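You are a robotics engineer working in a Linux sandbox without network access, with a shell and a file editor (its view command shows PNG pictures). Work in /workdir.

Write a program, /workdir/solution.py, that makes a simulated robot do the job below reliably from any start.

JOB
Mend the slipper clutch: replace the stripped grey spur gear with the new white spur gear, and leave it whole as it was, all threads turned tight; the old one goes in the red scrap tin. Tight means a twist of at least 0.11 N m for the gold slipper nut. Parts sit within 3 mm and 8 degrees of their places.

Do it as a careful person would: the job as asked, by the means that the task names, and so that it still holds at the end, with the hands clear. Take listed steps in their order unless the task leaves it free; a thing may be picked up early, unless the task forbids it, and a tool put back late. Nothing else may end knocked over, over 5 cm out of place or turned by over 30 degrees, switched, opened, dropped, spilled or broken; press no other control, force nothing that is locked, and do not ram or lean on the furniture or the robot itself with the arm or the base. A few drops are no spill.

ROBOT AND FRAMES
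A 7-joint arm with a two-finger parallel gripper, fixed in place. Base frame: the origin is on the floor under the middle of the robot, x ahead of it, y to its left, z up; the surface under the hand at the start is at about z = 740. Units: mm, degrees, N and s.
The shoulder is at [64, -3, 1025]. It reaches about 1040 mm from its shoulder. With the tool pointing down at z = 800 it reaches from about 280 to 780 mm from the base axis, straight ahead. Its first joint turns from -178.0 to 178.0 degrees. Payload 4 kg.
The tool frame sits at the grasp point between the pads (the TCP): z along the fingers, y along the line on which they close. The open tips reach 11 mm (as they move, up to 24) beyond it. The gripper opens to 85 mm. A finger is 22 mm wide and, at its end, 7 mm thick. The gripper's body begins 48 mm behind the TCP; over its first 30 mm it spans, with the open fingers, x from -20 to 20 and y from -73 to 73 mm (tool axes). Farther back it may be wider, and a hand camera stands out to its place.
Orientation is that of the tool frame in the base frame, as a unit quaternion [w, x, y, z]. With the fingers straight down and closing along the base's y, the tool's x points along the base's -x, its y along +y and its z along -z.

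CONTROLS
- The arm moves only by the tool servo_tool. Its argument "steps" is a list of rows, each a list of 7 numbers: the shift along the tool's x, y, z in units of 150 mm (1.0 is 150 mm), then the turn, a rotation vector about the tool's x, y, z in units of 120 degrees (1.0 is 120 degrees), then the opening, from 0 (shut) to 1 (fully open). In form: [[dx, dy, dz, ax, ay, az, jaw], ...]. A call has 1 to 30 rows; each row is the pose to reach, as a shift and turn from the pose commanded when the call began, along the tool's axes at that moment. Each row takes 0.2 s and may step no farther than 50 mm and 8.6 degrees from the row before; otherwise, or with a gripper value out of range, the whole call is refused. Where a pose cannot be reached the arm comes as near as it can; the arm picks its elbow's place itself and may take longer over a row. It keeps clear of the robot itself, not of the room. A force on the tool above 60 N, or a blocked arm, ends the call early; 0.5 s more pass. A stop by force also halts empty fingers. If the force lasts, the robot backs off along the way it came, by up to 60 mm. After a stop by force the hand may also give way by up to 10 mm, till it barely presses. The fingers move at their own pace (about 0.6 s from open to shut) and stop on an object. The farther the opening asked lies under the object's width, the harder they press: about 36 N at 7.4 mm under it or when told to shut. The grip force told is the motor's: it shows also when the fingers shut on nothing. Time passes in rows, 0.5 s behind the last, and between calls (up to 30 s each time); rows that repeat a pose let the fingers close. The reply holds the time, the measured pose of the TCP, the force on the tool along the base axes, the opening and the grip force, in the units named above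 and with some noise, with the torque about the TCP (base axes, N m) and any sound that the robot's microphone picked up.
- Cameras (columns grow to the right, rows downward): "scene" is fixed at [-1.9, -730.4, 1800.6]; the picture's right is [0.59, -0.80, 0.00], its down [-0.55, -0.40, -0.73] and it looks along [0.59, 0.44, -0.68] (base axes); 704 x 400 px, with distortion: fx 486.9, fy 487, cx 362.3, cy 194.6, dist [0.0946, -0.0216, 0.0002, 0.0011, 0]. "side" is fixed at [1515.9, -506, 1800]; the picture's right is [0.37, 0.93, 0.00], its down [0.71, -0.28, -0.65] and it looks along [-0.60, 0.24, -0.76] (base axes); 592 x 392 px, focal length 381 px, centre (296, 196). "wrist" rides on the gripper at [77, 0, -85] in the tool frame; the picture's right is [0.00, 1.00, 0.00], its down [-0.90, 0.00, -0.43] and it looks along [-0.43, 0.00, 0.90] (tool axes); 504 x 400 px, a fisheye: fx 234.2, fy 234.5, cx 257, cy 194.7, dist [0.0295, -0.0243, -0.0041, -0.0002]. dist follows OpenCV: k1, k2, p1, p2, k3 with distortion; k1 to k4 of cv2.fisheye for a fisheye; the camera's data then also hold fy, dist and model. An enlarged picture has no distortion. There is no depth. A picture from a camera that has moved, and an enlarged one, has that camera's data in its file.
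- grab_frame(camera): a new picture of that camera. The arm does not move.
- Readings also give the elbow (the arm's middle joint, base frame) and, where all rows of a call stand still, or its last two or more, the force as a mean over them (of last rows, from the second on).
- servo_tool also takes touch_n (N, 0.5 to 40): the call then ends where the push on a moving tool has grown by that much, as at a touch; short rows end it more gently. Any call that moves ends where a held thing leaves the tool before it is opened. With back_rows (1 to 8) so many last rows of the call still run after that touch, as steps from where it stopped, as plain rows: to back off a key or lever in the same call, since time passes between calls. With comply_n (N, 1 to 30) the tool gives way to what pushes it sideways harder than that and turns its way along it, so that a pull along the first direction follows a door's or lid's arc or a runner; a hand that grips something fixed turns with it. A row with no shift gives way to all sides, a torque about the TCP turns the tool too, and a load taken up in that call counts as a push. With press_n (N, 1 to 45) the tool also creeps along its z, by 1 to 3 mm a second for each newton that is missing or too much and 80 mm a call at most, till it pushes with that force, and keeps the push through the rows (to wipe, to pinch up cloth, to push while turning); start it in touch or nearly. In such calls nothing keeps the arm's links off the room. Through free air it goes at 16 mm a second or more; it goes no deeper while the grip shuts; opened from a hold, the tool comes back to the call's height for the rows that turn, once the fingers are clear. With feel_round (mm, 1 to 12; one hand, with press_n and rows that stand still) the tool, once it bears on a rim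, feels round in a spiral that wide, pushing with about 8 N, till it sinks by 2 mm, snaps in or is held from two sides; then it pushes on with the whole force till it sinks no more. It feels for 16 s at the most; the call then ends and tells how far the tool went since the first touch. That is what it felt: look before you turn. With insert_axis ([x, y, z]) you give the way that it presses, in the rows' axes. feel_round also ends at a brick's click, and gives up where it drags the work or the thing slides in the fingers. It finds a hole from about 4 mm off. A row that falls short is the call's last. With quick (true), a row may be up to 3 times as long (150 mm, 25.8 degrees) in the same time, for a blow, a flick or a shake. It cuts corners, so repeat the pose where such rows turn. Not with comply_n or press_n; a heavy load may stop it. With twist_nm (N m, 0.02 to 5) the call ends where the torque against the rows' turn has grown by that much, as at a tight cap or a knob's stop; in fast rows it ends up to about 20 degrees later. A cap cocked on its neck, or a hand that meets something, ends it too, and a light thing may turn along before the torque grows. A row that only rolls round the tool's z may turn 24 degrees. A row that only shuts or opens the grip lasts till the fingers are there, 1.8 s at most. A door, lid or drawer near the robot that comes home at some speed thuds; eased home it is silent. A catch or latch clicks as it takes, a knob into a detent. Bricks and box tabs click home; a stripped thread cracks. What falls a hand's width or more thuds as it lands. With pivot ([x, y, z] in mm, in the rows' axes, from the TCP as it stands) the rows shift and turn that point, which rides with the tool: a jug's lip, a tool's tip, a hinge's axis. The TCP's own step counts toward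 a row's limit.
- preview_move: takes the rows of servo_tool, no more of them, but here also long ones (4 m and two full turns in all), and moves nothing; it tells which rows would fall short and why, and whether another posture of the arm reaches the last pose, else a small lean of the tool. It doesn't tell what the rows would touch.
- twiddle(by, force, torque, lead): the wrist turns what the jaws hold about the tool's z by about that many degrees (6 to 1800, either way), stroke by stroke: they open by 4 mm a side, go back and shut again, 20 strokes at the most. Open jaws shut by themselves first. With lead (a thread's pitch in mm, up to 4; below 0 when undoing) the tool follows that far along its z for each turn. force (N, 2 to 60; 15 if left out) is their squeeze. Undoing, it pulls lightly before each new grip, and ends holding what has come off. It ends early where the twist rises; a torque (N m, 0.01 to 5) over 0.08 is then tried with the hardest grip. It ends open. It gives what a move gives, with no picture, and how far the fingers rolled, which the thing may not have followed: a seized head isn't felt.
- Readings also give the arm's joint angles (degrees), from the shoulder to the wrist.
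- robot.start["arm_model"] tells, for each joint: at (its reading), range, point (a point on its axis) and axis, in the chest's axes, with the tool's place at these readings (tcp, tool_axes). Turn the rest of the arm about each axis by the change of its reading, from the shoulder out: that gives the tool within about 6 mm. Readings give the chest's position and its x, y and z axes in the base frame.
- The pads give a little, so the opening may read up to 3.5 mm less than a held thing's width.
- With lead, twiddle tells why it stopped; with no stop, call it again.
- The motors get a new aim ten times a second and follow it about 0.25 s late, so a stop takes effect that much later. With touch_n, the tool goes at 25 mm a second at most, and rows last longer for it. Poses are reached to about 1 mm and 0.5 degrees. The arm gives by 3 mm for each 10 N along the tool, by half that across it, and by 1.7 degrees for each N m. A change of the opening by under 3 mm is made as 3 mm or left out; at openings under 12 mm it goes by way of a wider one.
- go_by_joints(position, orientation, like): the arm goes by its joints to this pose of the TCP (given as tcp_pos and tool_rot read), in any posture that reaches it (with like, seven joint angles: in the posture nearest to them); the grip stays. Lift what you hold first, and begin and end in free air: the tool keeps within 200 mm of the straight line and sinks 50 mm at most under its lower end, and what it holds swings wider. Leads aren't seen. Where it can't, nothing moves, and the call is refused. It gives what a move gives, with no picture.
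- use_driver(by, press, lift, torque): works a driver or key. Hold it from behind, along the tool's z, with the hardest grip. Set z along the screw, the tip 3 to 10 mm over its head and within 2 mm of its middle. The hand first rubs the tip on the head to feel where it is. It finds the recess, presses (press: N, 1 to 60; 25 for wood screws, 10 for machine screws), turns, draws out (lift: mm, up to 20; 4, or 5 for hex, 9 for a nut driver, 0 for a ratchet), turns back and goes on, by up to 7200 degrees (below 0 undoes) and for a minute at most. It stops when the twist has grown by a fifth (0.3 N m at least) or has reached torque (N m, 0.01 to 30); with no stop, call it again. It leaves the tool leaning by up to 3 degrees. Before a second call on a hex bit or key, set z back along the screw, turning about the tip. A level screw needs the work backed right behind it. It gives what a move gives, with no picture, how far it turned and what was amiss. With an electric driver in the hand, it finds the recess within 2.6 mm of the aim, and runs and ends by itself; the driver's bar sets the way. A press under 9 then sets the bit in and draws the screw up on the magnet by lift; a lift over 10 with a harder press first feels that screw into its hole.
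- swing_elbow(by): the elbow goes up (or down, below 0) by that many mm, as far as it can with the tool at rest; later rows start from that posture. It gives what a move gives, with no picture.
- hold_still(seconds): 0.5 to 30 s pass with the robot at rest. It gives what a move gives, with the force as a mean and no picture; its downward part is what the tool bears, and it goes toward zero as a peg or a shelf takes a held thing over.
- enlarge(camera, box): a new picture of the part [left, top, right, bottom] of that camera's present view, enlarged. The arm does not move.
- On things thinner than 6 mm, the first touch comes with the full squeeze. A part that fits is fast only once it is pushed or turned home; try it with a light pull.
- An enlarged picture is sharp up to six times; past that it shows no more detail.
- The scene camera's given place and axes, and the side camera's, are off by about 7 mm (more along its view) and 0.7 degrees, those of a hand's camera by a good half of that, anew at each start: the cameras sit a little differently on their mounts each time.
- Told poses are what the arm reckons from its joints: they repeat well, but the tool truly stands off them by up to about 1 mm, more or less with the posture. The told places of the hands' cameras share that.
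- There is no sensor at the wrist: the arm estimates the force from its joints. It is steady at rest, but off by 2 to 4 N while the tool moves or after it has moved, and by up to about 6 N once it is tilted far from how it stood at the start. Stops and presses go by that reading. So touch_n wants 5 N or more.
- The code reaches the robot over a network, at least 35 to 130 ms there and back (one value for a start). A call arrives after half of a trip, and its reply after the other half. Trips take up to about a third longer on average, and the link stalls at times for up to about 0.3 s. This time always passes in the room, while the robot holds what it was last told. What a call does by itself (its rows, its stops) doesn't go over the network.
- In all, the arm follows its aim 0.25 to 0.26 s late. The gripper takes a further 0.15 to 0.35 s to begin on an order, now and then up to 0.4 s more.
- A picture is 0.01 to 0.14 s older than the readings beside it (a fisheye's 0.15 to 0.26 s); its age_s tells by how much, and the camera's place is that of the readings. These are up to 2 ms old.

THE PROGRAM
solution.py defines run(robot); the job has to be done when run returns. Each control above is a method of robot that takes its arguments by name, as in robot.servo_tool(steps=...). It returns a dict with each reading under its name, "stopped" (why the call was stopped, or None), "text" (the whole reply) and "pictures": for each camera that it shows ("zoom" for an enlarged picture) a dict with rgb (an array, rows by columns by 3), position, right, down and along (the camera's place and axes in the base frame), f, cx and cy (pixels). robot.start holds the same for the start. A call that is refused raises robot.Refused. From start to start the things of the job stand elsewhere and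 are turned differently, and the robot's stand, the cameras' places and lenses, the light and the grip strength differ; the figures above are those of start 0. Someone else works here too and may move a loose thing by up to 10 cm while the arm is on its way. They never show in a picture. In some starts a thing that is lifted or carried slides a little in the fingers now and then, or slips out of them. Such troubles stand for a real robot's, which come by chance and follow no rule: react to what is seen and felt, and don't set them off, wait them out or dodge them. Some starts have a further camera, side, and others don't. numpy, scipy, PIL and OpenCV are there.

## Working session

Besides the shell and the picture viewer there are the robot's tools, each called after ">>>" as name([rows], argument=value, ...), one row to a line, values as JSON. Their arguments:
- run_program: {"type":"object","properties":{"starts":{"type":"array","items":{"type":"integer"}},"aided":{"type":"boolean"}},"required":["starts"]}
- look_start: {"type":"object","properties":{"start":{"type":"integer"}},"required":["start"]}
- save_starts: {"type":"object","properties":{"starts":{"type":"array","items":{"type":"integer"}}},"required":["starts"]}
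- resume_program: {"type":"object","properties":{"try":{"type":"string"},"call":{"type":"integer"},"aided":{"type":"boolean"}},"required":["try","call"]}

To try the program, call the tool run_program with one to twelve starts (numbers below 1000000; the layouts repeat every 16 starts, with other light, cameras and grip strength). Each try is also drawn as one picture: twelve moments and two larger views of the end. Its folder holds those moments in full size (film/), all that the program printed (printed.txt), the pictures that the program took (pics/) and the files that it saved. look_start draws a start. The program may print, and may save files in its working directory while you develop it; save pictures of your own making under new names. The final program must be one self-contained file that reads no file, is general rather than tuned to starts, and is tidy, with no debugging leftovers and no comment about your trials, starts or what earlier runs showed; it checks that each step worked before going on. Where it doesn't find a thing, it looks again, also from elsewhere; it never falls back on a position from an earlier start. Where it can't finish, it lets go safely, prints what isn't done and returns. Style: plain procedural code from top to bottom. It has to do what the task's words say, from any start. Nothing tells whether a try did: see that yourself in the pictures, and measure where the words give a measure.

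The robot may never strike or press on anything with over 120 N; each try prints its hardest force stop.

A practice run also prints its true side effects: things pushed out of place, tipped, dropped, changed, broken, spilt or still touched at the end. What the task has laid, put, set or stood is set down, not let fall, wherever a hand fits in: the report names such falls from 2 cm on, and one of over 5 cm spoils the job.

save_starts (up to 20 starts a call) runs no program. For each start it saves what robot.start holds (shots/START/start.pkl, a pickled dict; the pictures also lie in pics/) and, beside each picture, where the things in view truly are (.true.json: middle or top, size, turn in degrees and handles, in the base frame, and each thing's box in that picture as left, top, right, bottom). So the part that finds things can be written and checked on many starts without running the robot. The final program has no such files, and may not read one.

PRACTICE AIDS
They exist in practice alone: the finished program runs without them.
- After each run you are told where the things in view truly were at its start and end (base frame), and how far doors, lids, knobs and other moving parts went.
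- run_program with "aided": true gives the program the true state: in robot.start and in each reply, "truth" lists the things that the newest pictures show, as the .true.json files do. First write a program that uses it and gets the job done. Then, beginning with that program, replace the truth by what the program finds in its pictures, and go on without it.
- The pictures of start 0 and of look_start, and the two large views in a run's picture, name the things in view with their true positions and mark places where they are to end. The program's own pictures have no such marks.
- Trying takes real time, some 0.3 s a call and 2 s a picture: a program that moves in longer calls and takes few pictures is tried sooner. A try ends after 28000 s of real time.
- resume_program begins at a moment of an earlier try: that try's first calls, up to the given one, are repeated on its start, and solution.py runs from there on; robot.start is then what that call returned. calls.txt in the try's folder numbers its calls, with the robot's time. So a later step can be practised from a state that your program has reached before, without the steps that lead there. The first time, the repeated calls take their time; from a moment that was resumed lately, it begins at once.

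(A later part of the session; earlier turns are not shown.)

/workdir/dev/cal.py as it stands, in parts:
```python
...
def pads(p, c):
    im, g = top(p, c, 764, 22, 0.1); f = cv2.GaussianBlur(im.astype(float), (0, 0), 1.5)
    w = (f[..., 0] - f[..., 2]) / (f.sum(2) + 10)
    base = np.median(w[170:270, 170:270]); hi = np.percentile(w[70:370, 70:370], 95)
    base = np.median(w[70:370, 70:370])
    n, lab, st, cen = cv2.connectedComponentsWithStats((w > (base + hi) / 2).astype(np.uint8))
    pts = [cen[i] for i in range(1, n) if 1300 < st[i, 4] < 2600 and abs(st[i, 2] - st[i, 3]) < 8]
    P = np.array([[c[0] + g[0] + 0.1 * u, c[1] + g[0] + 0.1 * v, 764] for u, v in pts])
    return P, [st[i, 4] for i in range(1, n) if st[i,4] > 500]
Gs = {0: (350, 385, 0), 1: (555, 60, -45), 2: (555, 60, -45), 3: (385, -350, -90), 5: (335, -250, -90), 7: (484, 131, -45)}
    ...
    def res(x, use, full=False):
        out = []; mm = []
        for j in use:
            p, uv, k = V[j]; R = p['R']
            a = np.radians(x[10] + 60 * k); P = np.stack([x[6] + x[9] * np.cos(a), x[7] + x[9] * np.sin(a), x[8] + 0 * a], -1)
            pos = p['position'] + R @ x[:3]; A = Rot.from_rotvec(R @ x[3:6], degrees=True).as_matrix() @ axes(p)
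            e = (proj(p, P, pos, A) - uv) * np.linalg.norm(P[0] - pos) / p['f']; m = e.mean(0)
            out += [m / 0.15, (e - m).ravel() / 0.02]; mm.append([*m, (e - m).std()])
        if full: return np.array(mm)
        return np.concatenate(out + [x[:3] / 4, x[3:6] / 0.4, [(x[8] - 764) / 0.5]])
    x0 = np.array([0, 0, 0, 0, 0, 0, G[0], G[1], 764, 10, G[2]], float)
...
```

```bash
cd /workdir; python3 - <<'E'
s=open('dev/cal.py').read()
s=s.replace("    return P, [st","    P = P[abs(np.linalg.norm(P - P.mean(0), axis=1) - 10) < 3]\n    return P, [st").replace("(x[8] - 764) / 0.5]","(x[8] - 764) / 0.5, (x[9] - 10) / 0.003]")
open('dev/cal.py','w').write(s)
E
python3 dev/cal.py
```

```text
0 [-2.93  1.89  7.68 -0.24  0.42 -0.03  0.43 -0.68  0.1  -0.   -0.29] 
   sd [0.1  0.52 0.5  0.04 0.04 0.4  0.05 0.05 0.5  0.   0.4 ]
[[ 0.01 -0.15  0.01 -0.28  0.06  0.19 -0.03  0.01 -0.02  0.16 -0.11  0.12]
 [ 0.01 -0.01 -0.08 -0.03 -0.06 -0.03  0.09  0.1   0.05  0.04  0.01 -0.06]
 [ 0.    0.    0.01  0.01  0.01  0.01  0.01  0.01  0.01  0.01  0.01  0.01]]
0 [-2.87  1.81  7.74 -0.25  0.4  -0.03  0.45 -0.7   0.12  0.   -0.29] 
   sd [0.14 0.53 0.51 0.06 0.06 0.4  0.07 0.07 0.5  0.   0.4 ]
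1 [-5.03 -2.55  1.57 -0.14 -0.04  0.01  0.47 -0.59  0.04  0.   -0.21] 
   sd [0.11 0.51 0.51 0.05 0.04 0.4  0.05 0.05 0.5  0.   0.4 ]
[[ 0.26 -0.1  -0.04  0.1   0.22 -0.01 -0.11 -0.16  0.02  0.02  0.06 -0.23]
 [-0.05  0.12  0.02 -0.12  0.07 -0.08  0.09 -0.    0.14  0.05 -0.07 -0.13]
 [ 0.    0.01  0.01  0.01  0.01  0.01  0.01  0.    0.01  0.01  0.    0.  ]]
1 [-5.08 -2.62  1.64 -0.19 -0.04  0.02  0.45 -0.5   0.03 -0.   -0.23] 
   sd [0.15 0.52 0.51 0.06 0.06 0.4  0.07 0.07 0.5  0.   0.4 ]
2 [-4.35 -2.05  6.35 -0.53  0.13 -0.    0.12 -0.46  0.08  0.   -0.28] 
   sd [0.1  0.51 0.5  0.04 0.04 0.4  0.05 0.05 0.5  0.   0.4 ]
[[ 0.03 -0.1  -0.01 -0.16  0.02  0.05  0.06 -0.07  0.33 -0.06 -0.12  0.05]
 [-0.11 -0.12 -0.03 -0.03 -0.03  0.04  0.25  0.18 -0.16  0.06  0.11 -0.09]
 [ 0.01  0.    0.01  0.01  0.01  0.01  0.01  0.01  0.02  0.01  0.01  0.01]]
2 [-4.25 -1.88  6.45 -0.53  0.11  0.04  0.02 -0.62  0.07  0.   -0.33] 
   sd [0.14 0.53 0.51 0.06 0.06 0.4  0.07 0.07 0.5  0.   0.4 ]
3 [ 4.85  1.88 -6.63 -0.41  0.24 -0.02  0.54 -0.16 -0.12  0.    0.41] 
   sd [0.11 0.58 0.51 0.04 0.04 0.39 0.06 0.06 0.5  0.   0.39]
[[ 0.1  -0.07  0.04 -0.04  0.1  -0.15  0.16 -0.05 -0.11  0.07 -0.18  0.07]
 [-0.1  -0.09  0.07 -0.06  0.01  0.06  0.09 -0.07  0.18  0.1   0.04 -0.16]
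 [ 0.01  0.01  0.01  0.01  0.    0.01  0.01  0.01  0.01  0.01  0.    0.  ]]
3 [ 4.81  1.89 -6.55 -0.4   0.24 -0.01  0.58 -0.17 -0.11  0.    0.4 ] 
   sd [0.15 0.6  0.52 0.06 0.06 0.4  0.08 0.07 0.5  0.   0.4 ]
5 [-0.   -1.36 -0.89 -0.05  0.21 -0.   -1.69  0.57 -0.05 -0.    0.04] 
   sd [0.11 0.54 0.51 0.04 0.04 0.4  0.05 0.06 0.5  0.   0.4 ]
[[ 0.06 -0.16 -0.04 -0.17 -0.1   0.11 -0.15 -0.04  0.27 -0.02 -0.01  0.16]
 [-0.18 -0.02  0.11 -0.09 -0.08 -0.04  0.24 -0.07 -0.02 -0.05  0.12  0.14]
 [ 0.    0.01  0.01  0.02  0.01  0.01  0.01  0.01  0.02  0.01  0.01  0.  ]]
5 [-0.02 -1.29 -0.94 -0.03  0.22 -0.02 -1.73  0.63 -0.04 -0.    0.05] 
   sd [0.15 0.56 0.51 0.06 0.06 0.4  0.08 0.07 0.5  0.   0.4 ]
7 [-4.44 -1.75  2.11 -0.19  0.13  0.01  0.3  -0.32  0.02 -0.   -0.47] 
   sd [0.11 0.52 0.51 0.04 0.04 0.4  0.05 0.05 0.5  0.   0.4 ]
[[-0.02  0.09 -0.   -0.11 -0.    0.07  0.09  0.15 -0.1  -0.16 -0.02  0.01]
 [-0.04 -0.09 -0.23  0.13  0.07  0.02  0.06  0.03 -0.16  0.04  0.14  0.07]
 [ 0.01  0.    0.01  0.01  0.01  0.01  0.01  0.01  0.    0.    0.01  0.01]]
7 [-4.36 -1.73  2.23 -0.18  0.11  0.02  0.31 -0.36  0.03  0.   -0.47] 
   sd [0.15 0.53 0.51 0.06 0.06 0.4  0.07 0.07 0.5  0.   0.4 ]
```

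```bash
cd /workdir && ls && cat dev/base.py && cat dev/e1.py
```

```text
a0.png
a1.png
a2.png
a3.png
a4.png
dev
last.sh
ls_starts.py
m.png
m_scene.png
m_wrist.png
mont.py
pics
runs
shots
solution.py
start0
import numpy as np, cv2, pickle
from scipy.spatial.transform import Rotation as Rot

S = {}
def quat_R(q): return Rot.from_quat([q[1], q[2], q[3], q[0]]).as_matrix()
def R_quat(R):
    q = Rot.from_matrix(R).as_quat(); return [q[3], q[0], q[1], q[2]]
def down(yaw, pitch=0):
    return Rot.from_euler('z', yaw, degrees=True).as_matrix() @ np.diag([-1., 1., -1.]) @ Rot.from_euler('y', pitch, degrees=True).as_matrix()
def note(r, tag='', fresh=True):
    S['r'] = r
    S['p'] = np.array(r['tcp_pos'], float); S['R'] = quat_R(r['tool_rot'])
    if fresh: S['cp'] = S['p'].copy(); S['cR'] = S['R'].copy(); S['n'] = 1
    if S.get('verbose'):
        skip = ('chest', 'elbow', 'joints allow', 'joint angles', 'tool_rot')
        e = Rot.from_matrix(S['R'] @ down(0).T).as_euler('ZYX', degrees=True)
        print('>>', tag, ' | '.join(l for l in r['text'].split(chr(10)) if not l.startswith(skip)), '| ypr', np.round(e, 1).tolist(), 'q7', r['joint angles'][6])
    return r
def init(robot):
    S['robot'] = robot; note(robot.start)
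    S['jaw'] = min(1, robot.start['finger_gap'] / 85)
def servo(rows, tag='', **kw):
    r = S['robot'].servo_tool(steps=[[float(v) for v in x] for x in rows], **kw)
    fresh = bool(r['stopped']) or any(k.startswith('out of reach') for k in r) or any(k in kw for k in ('press_n', 'comply_n'))
    note(r, tag, fresh)
    if not fresh:
        d = np.array(rows[-1][:3]) * 150; a = np.array(rows[-1][3:6]) * 120
        S['cp'] = S['cp'] + S['cR'] @ d; S['cR'] = S['cR'] @ Rot.from_rotvec(a, degrees=True).as_matrix()
        if np.linalg.norm(d) > 1.5 and np.linalg.norm(S['p'] - S['cp']) < 2.5 and np.linalg.norm(r['wrist_force']) < 5:
            S['n'] = min(S['n'] + 1, 6); g = 1 / S['n']
            S['cp'] += g * (S['p'] - S['cp'])
            S['cR'] = S['cR'] @ Rot.from_rotvec(g * Rot.from_matrix(S['cR'].T @ S['R']).as_rotvec()).as_matrix()
    return r
def move(p=None, R=None, jaw=None, step=40., astep=8., hold=0, **kw):
    p = S['cp'] if p is None else np.array(p, float)
    R = S['cR'] if R is None else R
    jaw = S['jaw'] if jaw is None else jaw / 85
    while True:
        d = S['cR'].T @ (p - S['cp']); a = Rot.from_matrix(S['cR'].T @ R).as_rotvec(degrees=True)
        n = max(1, int(np.ceil(max(np.linalg.norm(d) / step, np.linalg.norm(a) / astep))))
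        m = min(n, 30 - hold)
        rows = [[*(d * (i + 1) / n / 150), *(a * (i + 1) / n / 120), jaw] for i in range(m)]
        rows += [rows[-1]] * hold
        r = servo(rows, str(np.round(p, 1)), **kw); S['jaw'] = jaw
        if m == n or r['stopped']: return r
goto = move
def yaw_now():
    return np.degrees(np.arctan2(-S['R'][1, 0], -S['R'][0, 0]))
def roll(a, step=20, **kw):
    n = max(1, int(np.ceil(abs(a) / step)))
    return servo([[0, 0, 0, 0, 0, a * (i + 1) / n / 120, S['jaw']] for i in range(n)], 'roll', **kw)
def turn_to(yaw):
    q7 = S['r']['joint angles'][6]
    new = (q7 + yaw - yaw_now() + 180) % 360 - 180
    roll(-(new - q7))
def grip(mm, n=1):
    S['jaw'] = mm / 85
    return servo([[0, 0, 0, 0, 0, 0, S['jaw']]] * n, 'grip')
def save(name, pic):
    cv2.imwrite(name + '.png', pic['rgb'][:, :, ::-1]); pickle.dump(dict(pic, tcp=S['p'], R=S['R']), open(name + '.pkl', 'wb'))
def project(pic, P):
    d = np.array(P, float) - pic['position']
    x, y, z = d @ pic['right'], d @ pic['down'], d @ pic['along']
    if pic.get('model') == 'fisheye':
        r = np.hypot(x, y); t = np.arctan2(r, z); k = pic['dist']
        td = t * (1 + k[0]*t**2 + k[1]*t**4 + k[2]*t**6 + k[3]*t**8)
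        return pic['cx'] + pic['f'] * td * x / r, pic['cy'] + pic['fy'] * td * y / r
    return pic['cx'] + pic['f'] * x / z, pic['cy'] + pic['f'] * y / z
def zoom(name, P, half, cam='wrist'):
    robot = S['robot']
    if cam == 'wrist':
        if 'w0' not in S: S['w0'] = robot.start['pictures'].get('wrist') if robot.start.get('pictures') else None
        if S['w0'] is None: S['w0'] = robot.grab_frame(camera='wrist')['pictures']['wrist']
        pic = dict(S['w0'], position=S['p'] + S['R'] @ [77, 0, -85.], right=S['R'] @ [0, 1., 0], down=S['R'] @ [-.9034, 0, -.4287], along=S['R'] @ [-.4287, 0, .9034])
    else:
        pic = robot.grab_frame(camera=cam)['pictures'][cam]
    u, v = project(pic, P); H, W = pic['rgb'].shape[:2]
    r = robot.enlarge(camera=cam, box=[int(max(0,u-half)), int(max(0,v-half)), int(min(W,u+half)), int(min(H,v+half))]); save(name, r['pictures']['zoom'])
    if S.get('verbose') and r.get('truth'): print('  truth', [(t['name'][-6:], t.get('centre'), t['yaw'], t.get('tilt'), t.get('foot_top_z')) for t in r['truth'] if any(k in t['name'] for k in ('gear', 'slipper', 'plate', 'nut')) and 'gearbox' not in t['name'] and 'leaflet' not in t['name']])
    return r['pictures']['zoom']

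def ext(gap):
    return 11 + 57.15 * (np.cos(np.arcsin(-0.094 + gap / 114.3)) - 0.7615)
def twiddle(**kw):
    r = note(S['robot'].twiddle(**kw), 'twiddle ' + str(kw)); S['jaw'] = r['finger_gap'] / 85 if r['gripper_force'] < 3 else max(0, r['finger_gap'] - 3) / 85
    return r
def put(xy, z, D, opening, name):
    move([*xy, 930], D)
    move([*xy, z + 10], D, step=25)
    move([*xy, z - 3], D, step=1, touch_n=5)
    zoom(name + '_down', [*xy, 755], 60)
    grip(opening)
    move([*xy, z + 40], D, step=10)
    zoom(name + '_left', [*xy, 755], 50)
    move([*xy, 930], D)
def take(xy, z, D, opening, squeeze, name, up=40):
    move([*xy, 930], D, jaw=opening)
    move([*xy, z + 30], D, step=25)
    zoom(name + '_over', [*xy, z - 20], 50)
    move([*xy, z], D, step=6)
    grip(squeeze)
    zoom(name + '_grip', [*xy, z - 20], 60)
    move([*xy, z + up], D, step=4)
    zoom(name + '_up', [*xy, z - 20 + up], 60)
    move([*xy, 930], D)
def run(robot):
    init(robot)
    th = {t['name']: t for t in robot.start['truth'] if 'centre' in t}
    G = np.array(th['new white spur gear']['centre']); by = th['new white spur gear']['yaw']
    Rb = Rot.from_euler('z', by, degrees=True).as_matrix()
    A = np.array(th['black gear cover']['centre']) - Rb @ [7, 0, 0]
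    print('G', G, by, A)
    q = list(robot.start['joint angles'])
    az = np.degrees(np.arctan2(G[1], G[0] - 60))
    like = [az, 30, 0, 80, 0, 70, (by + 360 - az + 180) % 360 - 180]
    S['verbose'] = 1
    r = note(robot.go_by_joints(position=[G[0], G[1], 1040.], orientation=R_quat(down(by + 180)), like=like)); print(r['joint angles'], r['elbow'])
    S['verbose'] = 0
    save('wide', robot.grab_frame(camera='wrist')['pictures']['wrist'])
    k = 0
    for h, dy in [(910, 0), (860, 0), (800, 0), (820, -60), (820, -30), (820, 0), (820, 45), (820, 90), (820, 135), (820, 60), (820, 0), (900, 0)]:
        move([G[0], G[1], h], down(by + 180 + dy), jaw=85)
        note(robot.hold_still(seconds=0.5), fresh=False)
        zoom('g%02d' % k, G, 42 if h > 840 else 55); k += 1
        print(k, S['r']['joint angles'], S['r']['elbow'])
    P = A + Rb @ [-140, -40, 0]
    move([P[0], P[1], 900], down(by + 180))
    for g in [10, 30, 50]:
        grip(g, 3)
        zoom('f%02d' % g, S['p'] + S['R'] @ [11, 0, 10], 42 + g * 0.7); print('gap', S['r']['finger_gap'])
    move([A[0], A[1], 940], down(by + 180), jaw=60)
    zoom('c0', [A[0], A[1], 840], 75); print(S['r']['joint angles'], S['r']['elbow'])
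    save('wide2', robot.grab_frame(camera='wrist')['pictures']['wrist'])
    move([A[0], A[1], 905], down(by + 180), jaw=60)
    zoom('c1', [A[0], A[1], 840], 85)
```

```bash
cd /workdir && cat dev/cal.py && ls runs && ls runs/011_start0 | head -100 && ls runs/014_start0 shots/0 shots/0/pics && cat mont.py last.sh; nproc; free -g
```

```text
import pickle, numpy as np, cv2, glob, sys
from scipy.optimize import least_squares
from scipy.spatial.transform import Rotation as Rot
np.set_printoptions(precision=2, suppress=True, linewidth=160)
def axes(p): return np.array([p['right'], p['down'], p['along']]).T
def proj(p, P, pos=None, A=None):
    pos = p['position'] if pos is None else pos; A = axes(p) if A is None else A
    c = (P - pos) @ A
    return np.stack([p['cx'] + p['f'] * c[..., 0] / c[..., 2], p['cy'] + p['f'] * c[..., 1] / c[..., 2]], -1)
def top(p, c, z, half, res):
    g = np.arange(-half, half + 1e-6, res); X, Y = np.meshgrid(c[0] + g, c[1] + g)
    uv = proj(p, np.stack([X, Y, X * 0 + z], -1)).astype(np.float32)
    return cv2.remap(p['rgb'], uv[..., 0], uv[..., 1], cv2.INTER_LINEAR), g
def pads(p, c):
    im, g = top(p, c, 764, 22, 0.1); f = cv2.GaussianBlur(im.astype(float), (0, 0), 1.5)
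    w = (f[..., 0] - f[..., 2]) / (f.sum(2) + 10)
    base = np.median(w[170:270, 170:270]); hi = np.percentile(w[70:370, 70:370], 95)
    base = np.median(w[70:370, 70:370])
    n, lab, st, cen = cv2.connectedComponentsWithStats((w > (base + hi) / 2).astype(np.uint8))
    pts = [cen[i] for i in range(1, n) if 1300 < st[i, 4] < 2600 and abs(st[i, 2] - st[i, 3]) < 8]
    P = np.array([[c[0] + g[0] + 0.1 * u, c[1] + g[0] + 0.1 * v, 764] for u, v in pts])
    P = P[abs(np.linalg.norm(P - P.mean(0), axis=1) - 10) < 3]
    return P, [st[i, 4] for i in range(1, n) if st[i,4] > 500]
Gs = {0: (350, 385, 0), 1: (555, 60, -45), 2: (555, 60, -45), 3: (385, -350, -90), 5: (335, -250, -90), 7: (484, 131, -45)}
for s, G in Gs.items():
    V = []
    for f in sorted(glob.glob(f'runs/014_start{s}/g*.pkl')):
        p = pickle.load(open(f, 'rb')); P, ar = pads(p, G)
        if len(P) != 6: print(f, len(P), ar); continue
        c = P.mean(0); a = np.degrees(np.arctan2(P[:, 1] - c[1], P[:, 0] - c[0])) - G[2]
        k = np.round(a / 60).astype(int) % 6
        V.append((p, proj(p, P), k))
    def res(x, use, full=False):
        out = []; mm = []
        for j in use:
            p, uv, k = V[j]; R = p['R']
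            a = np.radians(x[10] + 60 * k); P = np.stack([x[6] + x[9] * np.cos(a), x[7] + x[9] * np.sin(a), x[8] + 0 * a], -1)
            pos = p['position'] + R @ x[:3]; A = Rot.from_rotvec(R @ x[3:6], degrees=True).as_matrix() @ axes(p)
            e = (proj(p, P, pos, A) - uv) * np.linalg.norm(P[0] - pos) / p['f']; m = e.mean(0)
            out += [m / 0.15, (e - m).ravel() / 0.02]; mm.append([*m, (e - m).std()])
        if full: return np.array(mm)
        return np.concatenate(out + [x[:3] / 4, x[3:6] / 0.4, [(x[8] - 764) / 0.5, (x[9] - 10) / 0.003]])
    x0 = np.array([0, 0, 0, 0, 0, 0, G[0], G[1], 764, 10, G[2]], float)
    for use in [range(len(V)), [0, 2, 3, 8, 10]]:
        r = least_squares(res, x0, args=(use,)); sd = np.sqrt(np.diag(np.linalg.inv(r.jac.T @ r.jac)))
        print(s, r.x - x0, '\n   sd', sd)
        if len(use) > 6: print(res(r.x, range(len(V)), True).T)
002_start0
003_start0
004_start0
005_start0
006_start0
007_start0
008_start0
009_start0
010_start0
011_start0
012_start0
013_start0
014_start0
014_start1
014_start2
014_start3
014_start5
014_start7
calls.txt
cov2_grip.pkl
cov2_grip.png
cov2_over.pkl
cov2_over.png
cov2_up.pkl
cov2_up.png
cov_down.pkl
cov_down.png
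cov_grip.pkl
cov_grip.png
cov_left.pkl
cov_left.png
cov_on.pkl
cov_on.png
cov_over.pkl
cov_over.png
cov_up.pkl
cov_up.png
end.pkl
end.png
film
film.png
new_above.pkl
new_above.png
new_fit.pkl
new_fit.png
new_fitted.pkl
new_fitted.png
new_grip.pkl
new_grip.png
new_over.pkl
new_over.png
new_up.pkl
new_up.png
nut2_grip.pkl
nut2_grip.png
nut2_over.pkl
nut2_over.png
nut2_up.pkl
nut2_up.png
nut_above.pkl
nut_above.png
nut_down.pkl
nut_down.png
nut_left.pkl
nut_left.png
nut_on.pkl
nut_on.png
old_down.pkl
old_down.png
old_grip.pkl
old_grip.png
old_left.pkl
old_left.png
old_over.pkl
old_over.png
old_up.pkl
old_up.png
pics
pl2_above.pkl
pl2_above.png
pl2_fit.pkl
pl2_fit.png
pl2_fitted.pkl
pl2_fitted.png
pl2_grip.pkl
pl2_grip.png
pl2_over.pkl
pl2_over.png
pl2_up.pkl
pl2_up.png
pl_down.pkl
pl_down.png
pl_grip.pkl
pl_grip.png
pl_left.pkl
pl_left.png
pl_over.pkl
pl_over.png
pl_up.pkl
pl_up.png
printed.txt
solution.py
spr2_above.pkl
spr2_above.png
spr2_fit.pkl
spr2_fit.png
spr2_fitted.pkl
spr2_fitted.png
spr2_grip.pkl
spr2_grip.png
spr2_over.pkl
spr2_over.png
spr2_up.pkl
spr2_up.png
spr_down.pkl
spr_down.png
spr_grip.pkl
spr_grip.png
runs/014_start0:
c0.pkl
c0.png
c1.pkl
c1.png
calls.txt
f10.pkl
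f10.png
f30.pkl
f30.png
f50.pkl
f50.png
film
film.png
g00.pkl
g00.png
g01.pkl
g01.png
g02.pkl
g02.png
g03.pkl
g03.png
g04.pkl
g04.png
g05.pkl
g05.png
g06.pkl
g06.png
g07.pkl
g07.png
g08.pkl
g08.png
g09.pkl
g09.png
g10.pkl
g10.png
g11.pkl
g11.png
pics
printed.txt
solution.py
wide.pkl
wide.png
wide2.pkl
wide2.png

shots/0:
pics
start.pkl

shots/0/pics:
000_scene.json
000_scene.png
000_scene.true.json
000_side.json
000_side.png
000_side.true.json
000_wrist.json
000_wrist.png
000_wrist.true.json
import sys,cv2,numpy as np,glob
out=sys.argv[1]; cols=int(sys.argv[2]); h=int(sys.argv[3]); fs=sys.argv[4:]
ims=[]
for f in fs:
    i=cv2.imread(f)
    if i is None: print('missing',f); continue
    i=cv2.resize(i,(int(i.shape[1]*h/i.shape[0]),h),interpolation=cv2.INTER_CUBIC if h>i.shape[0] else cv2.INTER_AREA)
    cv2.putText(i,'/'.join(f.split('/')[1:])[-40:],(3,14),0,0.45,(0,255,255),1); ims.append(i)
w=max(i.shape[1] for i in ims)
ims=[np.pad(i,((0,0),(0,w-i.shape[1]),(0,0))) for i in ims]
while len(ims)%cols: ims.append(ims[0]*0)
cv2.imwrite(out,np.vstack([np.hstack(ims[k:k+cols]) for k in range(0,len(ims),cols)]))
#!/bin/bash
d=$(ls -d runs/* | tail -1); echo $d; cut -c1-${1:-330} $d/printed.txt
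2
               total        used        free      shared  buff/cache   available
Mem:               3           0           3           0           0           3
Swap:              0           0           0
```

```bash
cd /workdir && cat runs/011_start0/solution.py | sed -n '/^def run/,$p'; cat shots/0/pics/000_wrist.true.json; cat shots/0/pics/000_wrist.json; cat shots/0/pics/000_scene.true.json | head -c 5000
```

```text
def run(robot):
    init(robot); S['verbose']=1
    turn_to(180); D = down(180); A = [562, 433]
    take(A, 872, D, 55, 0, 'cov', up=55)
    put([440, 365], 804, D, 50, 'cov')
    move([562, 433, 930], D, jaw=30)
    move([562, 433, 877.5], D, step=10)
    for i in range(3):
        r = twiddle(by=-1800, lead=-0.8, force=30)
        if r['gripper_force'] > 3: break
    S['jaw'] = 0
    move([562, 433, 930])
    turn_to(180)
    put([450, 440], 775, D, 30, 'nut')
    take(A, 867, D, 25, 0, 'spr')
    put([450, 500], 777, D, 25, 'spr')
    take(A, 859, D, 40, 0, 'pl')
    put([620, 340], 775, D, 36, 'pl')
    take(A, 849, D, 58, 0, 'old')
    move([374, 495, 930], D)
    turn_to(270)
    put([374, 495], 776, down(270), 50, 'old')
    move([350, 385, 930])
    turn_to(180)
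    take([350, 385], 779, D, 58, 0, 'new')
    fit(A, 849, D, 52, 'new')
    take([620, 340], 775.5, D, 34, 0, 'pl2')
    fit(A, 859, D, 35, 'pl2')
    take([450, 500], 777, D, 25, 0, 'spr2')
    fit(A, 867, D, 20, 'spr2')
    take([450, 440], 775.5, D, 30, 0, 'nut2')
    move([*A, 895], D)
    zoom('nut_above', [*A, 865], 60)
    move([*A, 878], D, step=1, touch_n=5)
    zoom('nut_on', [*A, 865], 60)
    for i in range(10):
        r = twiddle(by=360, lead=0.8, force=30, torque=0.16)
        zoom('tight%d' % i, [*A, 855], 60)
        if r['stopped']: break
    move([*A, 930])
    turn_to(180)
    take([440, 365], 804, D, 50, 0, 'cov2')
    move([*A, 930], D)
    move([*A, 885], D, step=5, touch_n=8)
    move([*A, 865], D, step=1, touch_n=25)
    zoom('cov_on', [*A, 850], 90)
    grip(50)
    move([*A, 930], D)
    zoom('end', [*A, 850], 60)
{"time_s": 0.0, "things": [{"name": "new white spur gear", "centre": [350.0, 385.0, 761.0], "size": [45.0, 45.0, 6.0], "yaw": 0.0, "tilt": 0, "foot_top_z": [758.0, 764.0], "box": [279, 141, 308, 170]}, {"name": "black gear cover", "centre": [569.0, 433.0, 843.0], "size": [68.0, 54.0, 50.0], "yaw": 0.0, "tilt": 0, "foot_top_z": [818.0, 868.0], "box": [299, 268, 334, 308]}, {"name": "red scrap tin", "top": [374.0, 495.0, 754.0], "size": [80.0, 70.0], "yaw": 0.0}, {"name": "white spring divider", "centre": [262.0, 398.0, 753.0], "size": [20.0, 20.0, 7.0], "yaw": 0.0, "tilt": 0, "foot_top_z": [750.0, 757.0], "box": [297, 92, 311, 106]}, {"name": "short blue spring", "centre": [209.0, 398.0, 758.0], "size": [17.0, 17.0, 16.0], "yaw": 0.0, "tilt": 0, "foot_top_z": [750.0, 766.0], "box": [299, 58, 313, 71]}, {"name": "gold spring cup", "centre": [262.0, 458.0, 754.0], "size": [20.0, 20.0, 9.0], "yaw": 0.0, "tilt": 0, "foot_top_z": [750.0, 759.0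], "box": [335, 95, 349, 109]}, {"name": "long red spring", "centre": [209.0, 458.0, 765.0], "size": [18.0, 18.0, 30.0], "yaw": 0.0, "tilt": 0, "foot_top_z": [750.0, 780.0], "box": [337, 60, 356, 76]}, {"name": "red scrap tin", "centre": [374.0, 495.0, 759.0], "size": [90.0, 80.0, 18.0], "yaw": 0.0, "tilt": 0, "foot_top_z": [750.0, 768.0], "box": [329, 143, 383, 197]}, {"name": "gold shock body", "centre": [155.0, 455.0, 767.0], "size": [20.0, 20.0, 93.0], "yaw": 0.0, "tilt": 90, "foot_top_z": [756.0, 778.0], "box": [313, 24, 374, 46]}, {"name": "black rod end", "centre": [235.0, 516.0, 761.0], "size": [10.0, 9.0, 22.0], "yaw": 0.0, "tilt": 0, "foot_top_z": [750.0, 772.0], "box": [371, 85, 382, 94]}, {"name": "test gearbox", "centre": [562.0, 433.0, 804.0], "size": [130.0, 90.0, 109.0], "yaw": 0.0, "tilt": 0, "foot_top_z": [750.0, 859.0], "box": [284, 230, 336, 299]}, {"name": "blue parts board", "centre": [562.0, 433.0, 751.0], "size": [480.0, 220.0, 22.0], "yaw": 0.0, "tilt": 0, "foot_top_z": [740.0, 762.0], "box": [254, 136, 382, 324]}, {"name": "shock stand", "centre": [52.0, 458.0, 767.0], "size": [116.0, 72.0, 35.0], "yaw": 0.0, "tilt": 0, "foot_top_z": [750.0, 785.0], "box": [304, -55, 389, 21]}, {"name": "grey parts board", "centre": [52.0, 458.0, 753.0], "size": [480.0, 220.0, 26.0], "yaw": 0.0, "tilt": 0, "foot_top_z": [740.0, 766.0], "box": [265, -68, 460, 137]}]}{"position": [249.8, 323.6, 1122.1], "right": [0.002, 1.0, -0.0007], "down": [0.9034, -0.0015, 0.4287], "along": [0.4287, -0.0014, -0.9034], "f": 234.2, "cx": 257.0, "cy": 194.7, "fy": 234.5, "dist": [0.0295, -0.0243, -0.0041, -0.0002], "model": "fisheye", "age_s": 0.261}{"time_s": 0.0, "things": [{"name": "new white spur gear", "centre": [350.0, 385.0, 761.0], "size": [45.0, 45.0, 6.0], "yaw": 0.0, "tilt":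 0, "foot_top_z": [758.0, 764.0], "box": [110, 232, 129, 246]}, {"name": "black gear cover", "centre": [569.0, 433.0, 843.0], "size": [68.0, 54.0, 50.0], "yaw": 0.0, "tilt": 0, "foot_top_z": [818.0, 868.0], "box": [155, 161, 179, 183]}, {"name": "red scrap tin", "top": [374.0, 495.0, 754.0], "size": [80.0, 70.0], "yaw": 0.0}, {"name": "white spring divider", "centre": [262.0, 398.0, 753.0], "size": [20.0, 20.0, 7.0], "yaw": 0.0, "tilt": 0, "foot_top_z": [750.0, 757.0], "box": [84, 255, 92, 262]}, {"name": "short blue spring", "centre": [209.0, 398.0, 758.0], "size": [17.0, 17.0, 16.0], "yaw": 0.0, "tilt": 0, "foot_top_z": [750.0, 766.0], "box": [63, 265, 73, 274]}, {"name": "gold spring cup", "centre": [262.0, 458.0, 754.0], "size": [20.0, 20.0, 9.0], "yaw": 0.0, "tilt": 0, "foot_top_z": [750.0, 759.0], "box": [71, 244, 79, 251]}, {"name": "long red spring", "centre": [209.0, 458.0, 765.0], "size": [18.0, 18.0, 30.0], "yaw": 0.0, "tilt": 0, "foot_top_z": [750.0, 780.0]}, {"name": "red scrap tin", "centre": [374.0, 495.0, 759.0], "size": [90.0, 80.0, 18.0], "yaw": 0.0, "tilt": 0, "foot_top_z": [750.0, 768.0], "box": [82, 203, 127, 234]}, {"name": "gold shock body", "centre": [155.0, 455.0, 767.0], "size": [20.0, 20.0, 93.0], "yaw": 0.0, "tilt": 90, "foot_top_z": [756.0, 778.0]}, {"name": "black rod end", "centre": [235.0, 516.0, 761.0], "size": [10.0, 9.0, 22.0], "yaw": 0.0, "tilt": 0, "foot_top_z": [750.0, 772.0]}, {"name": "test gearbox", "centre": [562.0, 433.0, 804.0], "size": [130.0, 90.0, 109.0], "yaw": 0.0, "tilt": 0, "foot_top_z": [750.0, 859.0], "box": [145, 167, 199, 210]}, {"name": "blue parts board", "centre": [562.0, 433.0, 751.0], "size": [480.0, 220.0, 22.0], "yaw": 0.0, "tilt": 0, "foot_top_z": [740.0, 762.0], "box": [79, 143, 254, 259]}, {"name": "shock stand",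 "centre": [52.0, 458.0, 767.0], "size": [116.0, 72.0, 35.0], "yaw": 0.0, "tilt": 0, "foot_top_z": [750.0, 785.0], "box": [-14, 278, 25, 317]}, {"name": "grey parts board", "centre": [52.0, 458.0, 753.0], "size": [480.0, 220.0, 26.0], "yaw": 0.0, "tilt": 0, "foot_top_z": [740.0, 766.0], "box": [-15, 226, 111, 348]}]}
```

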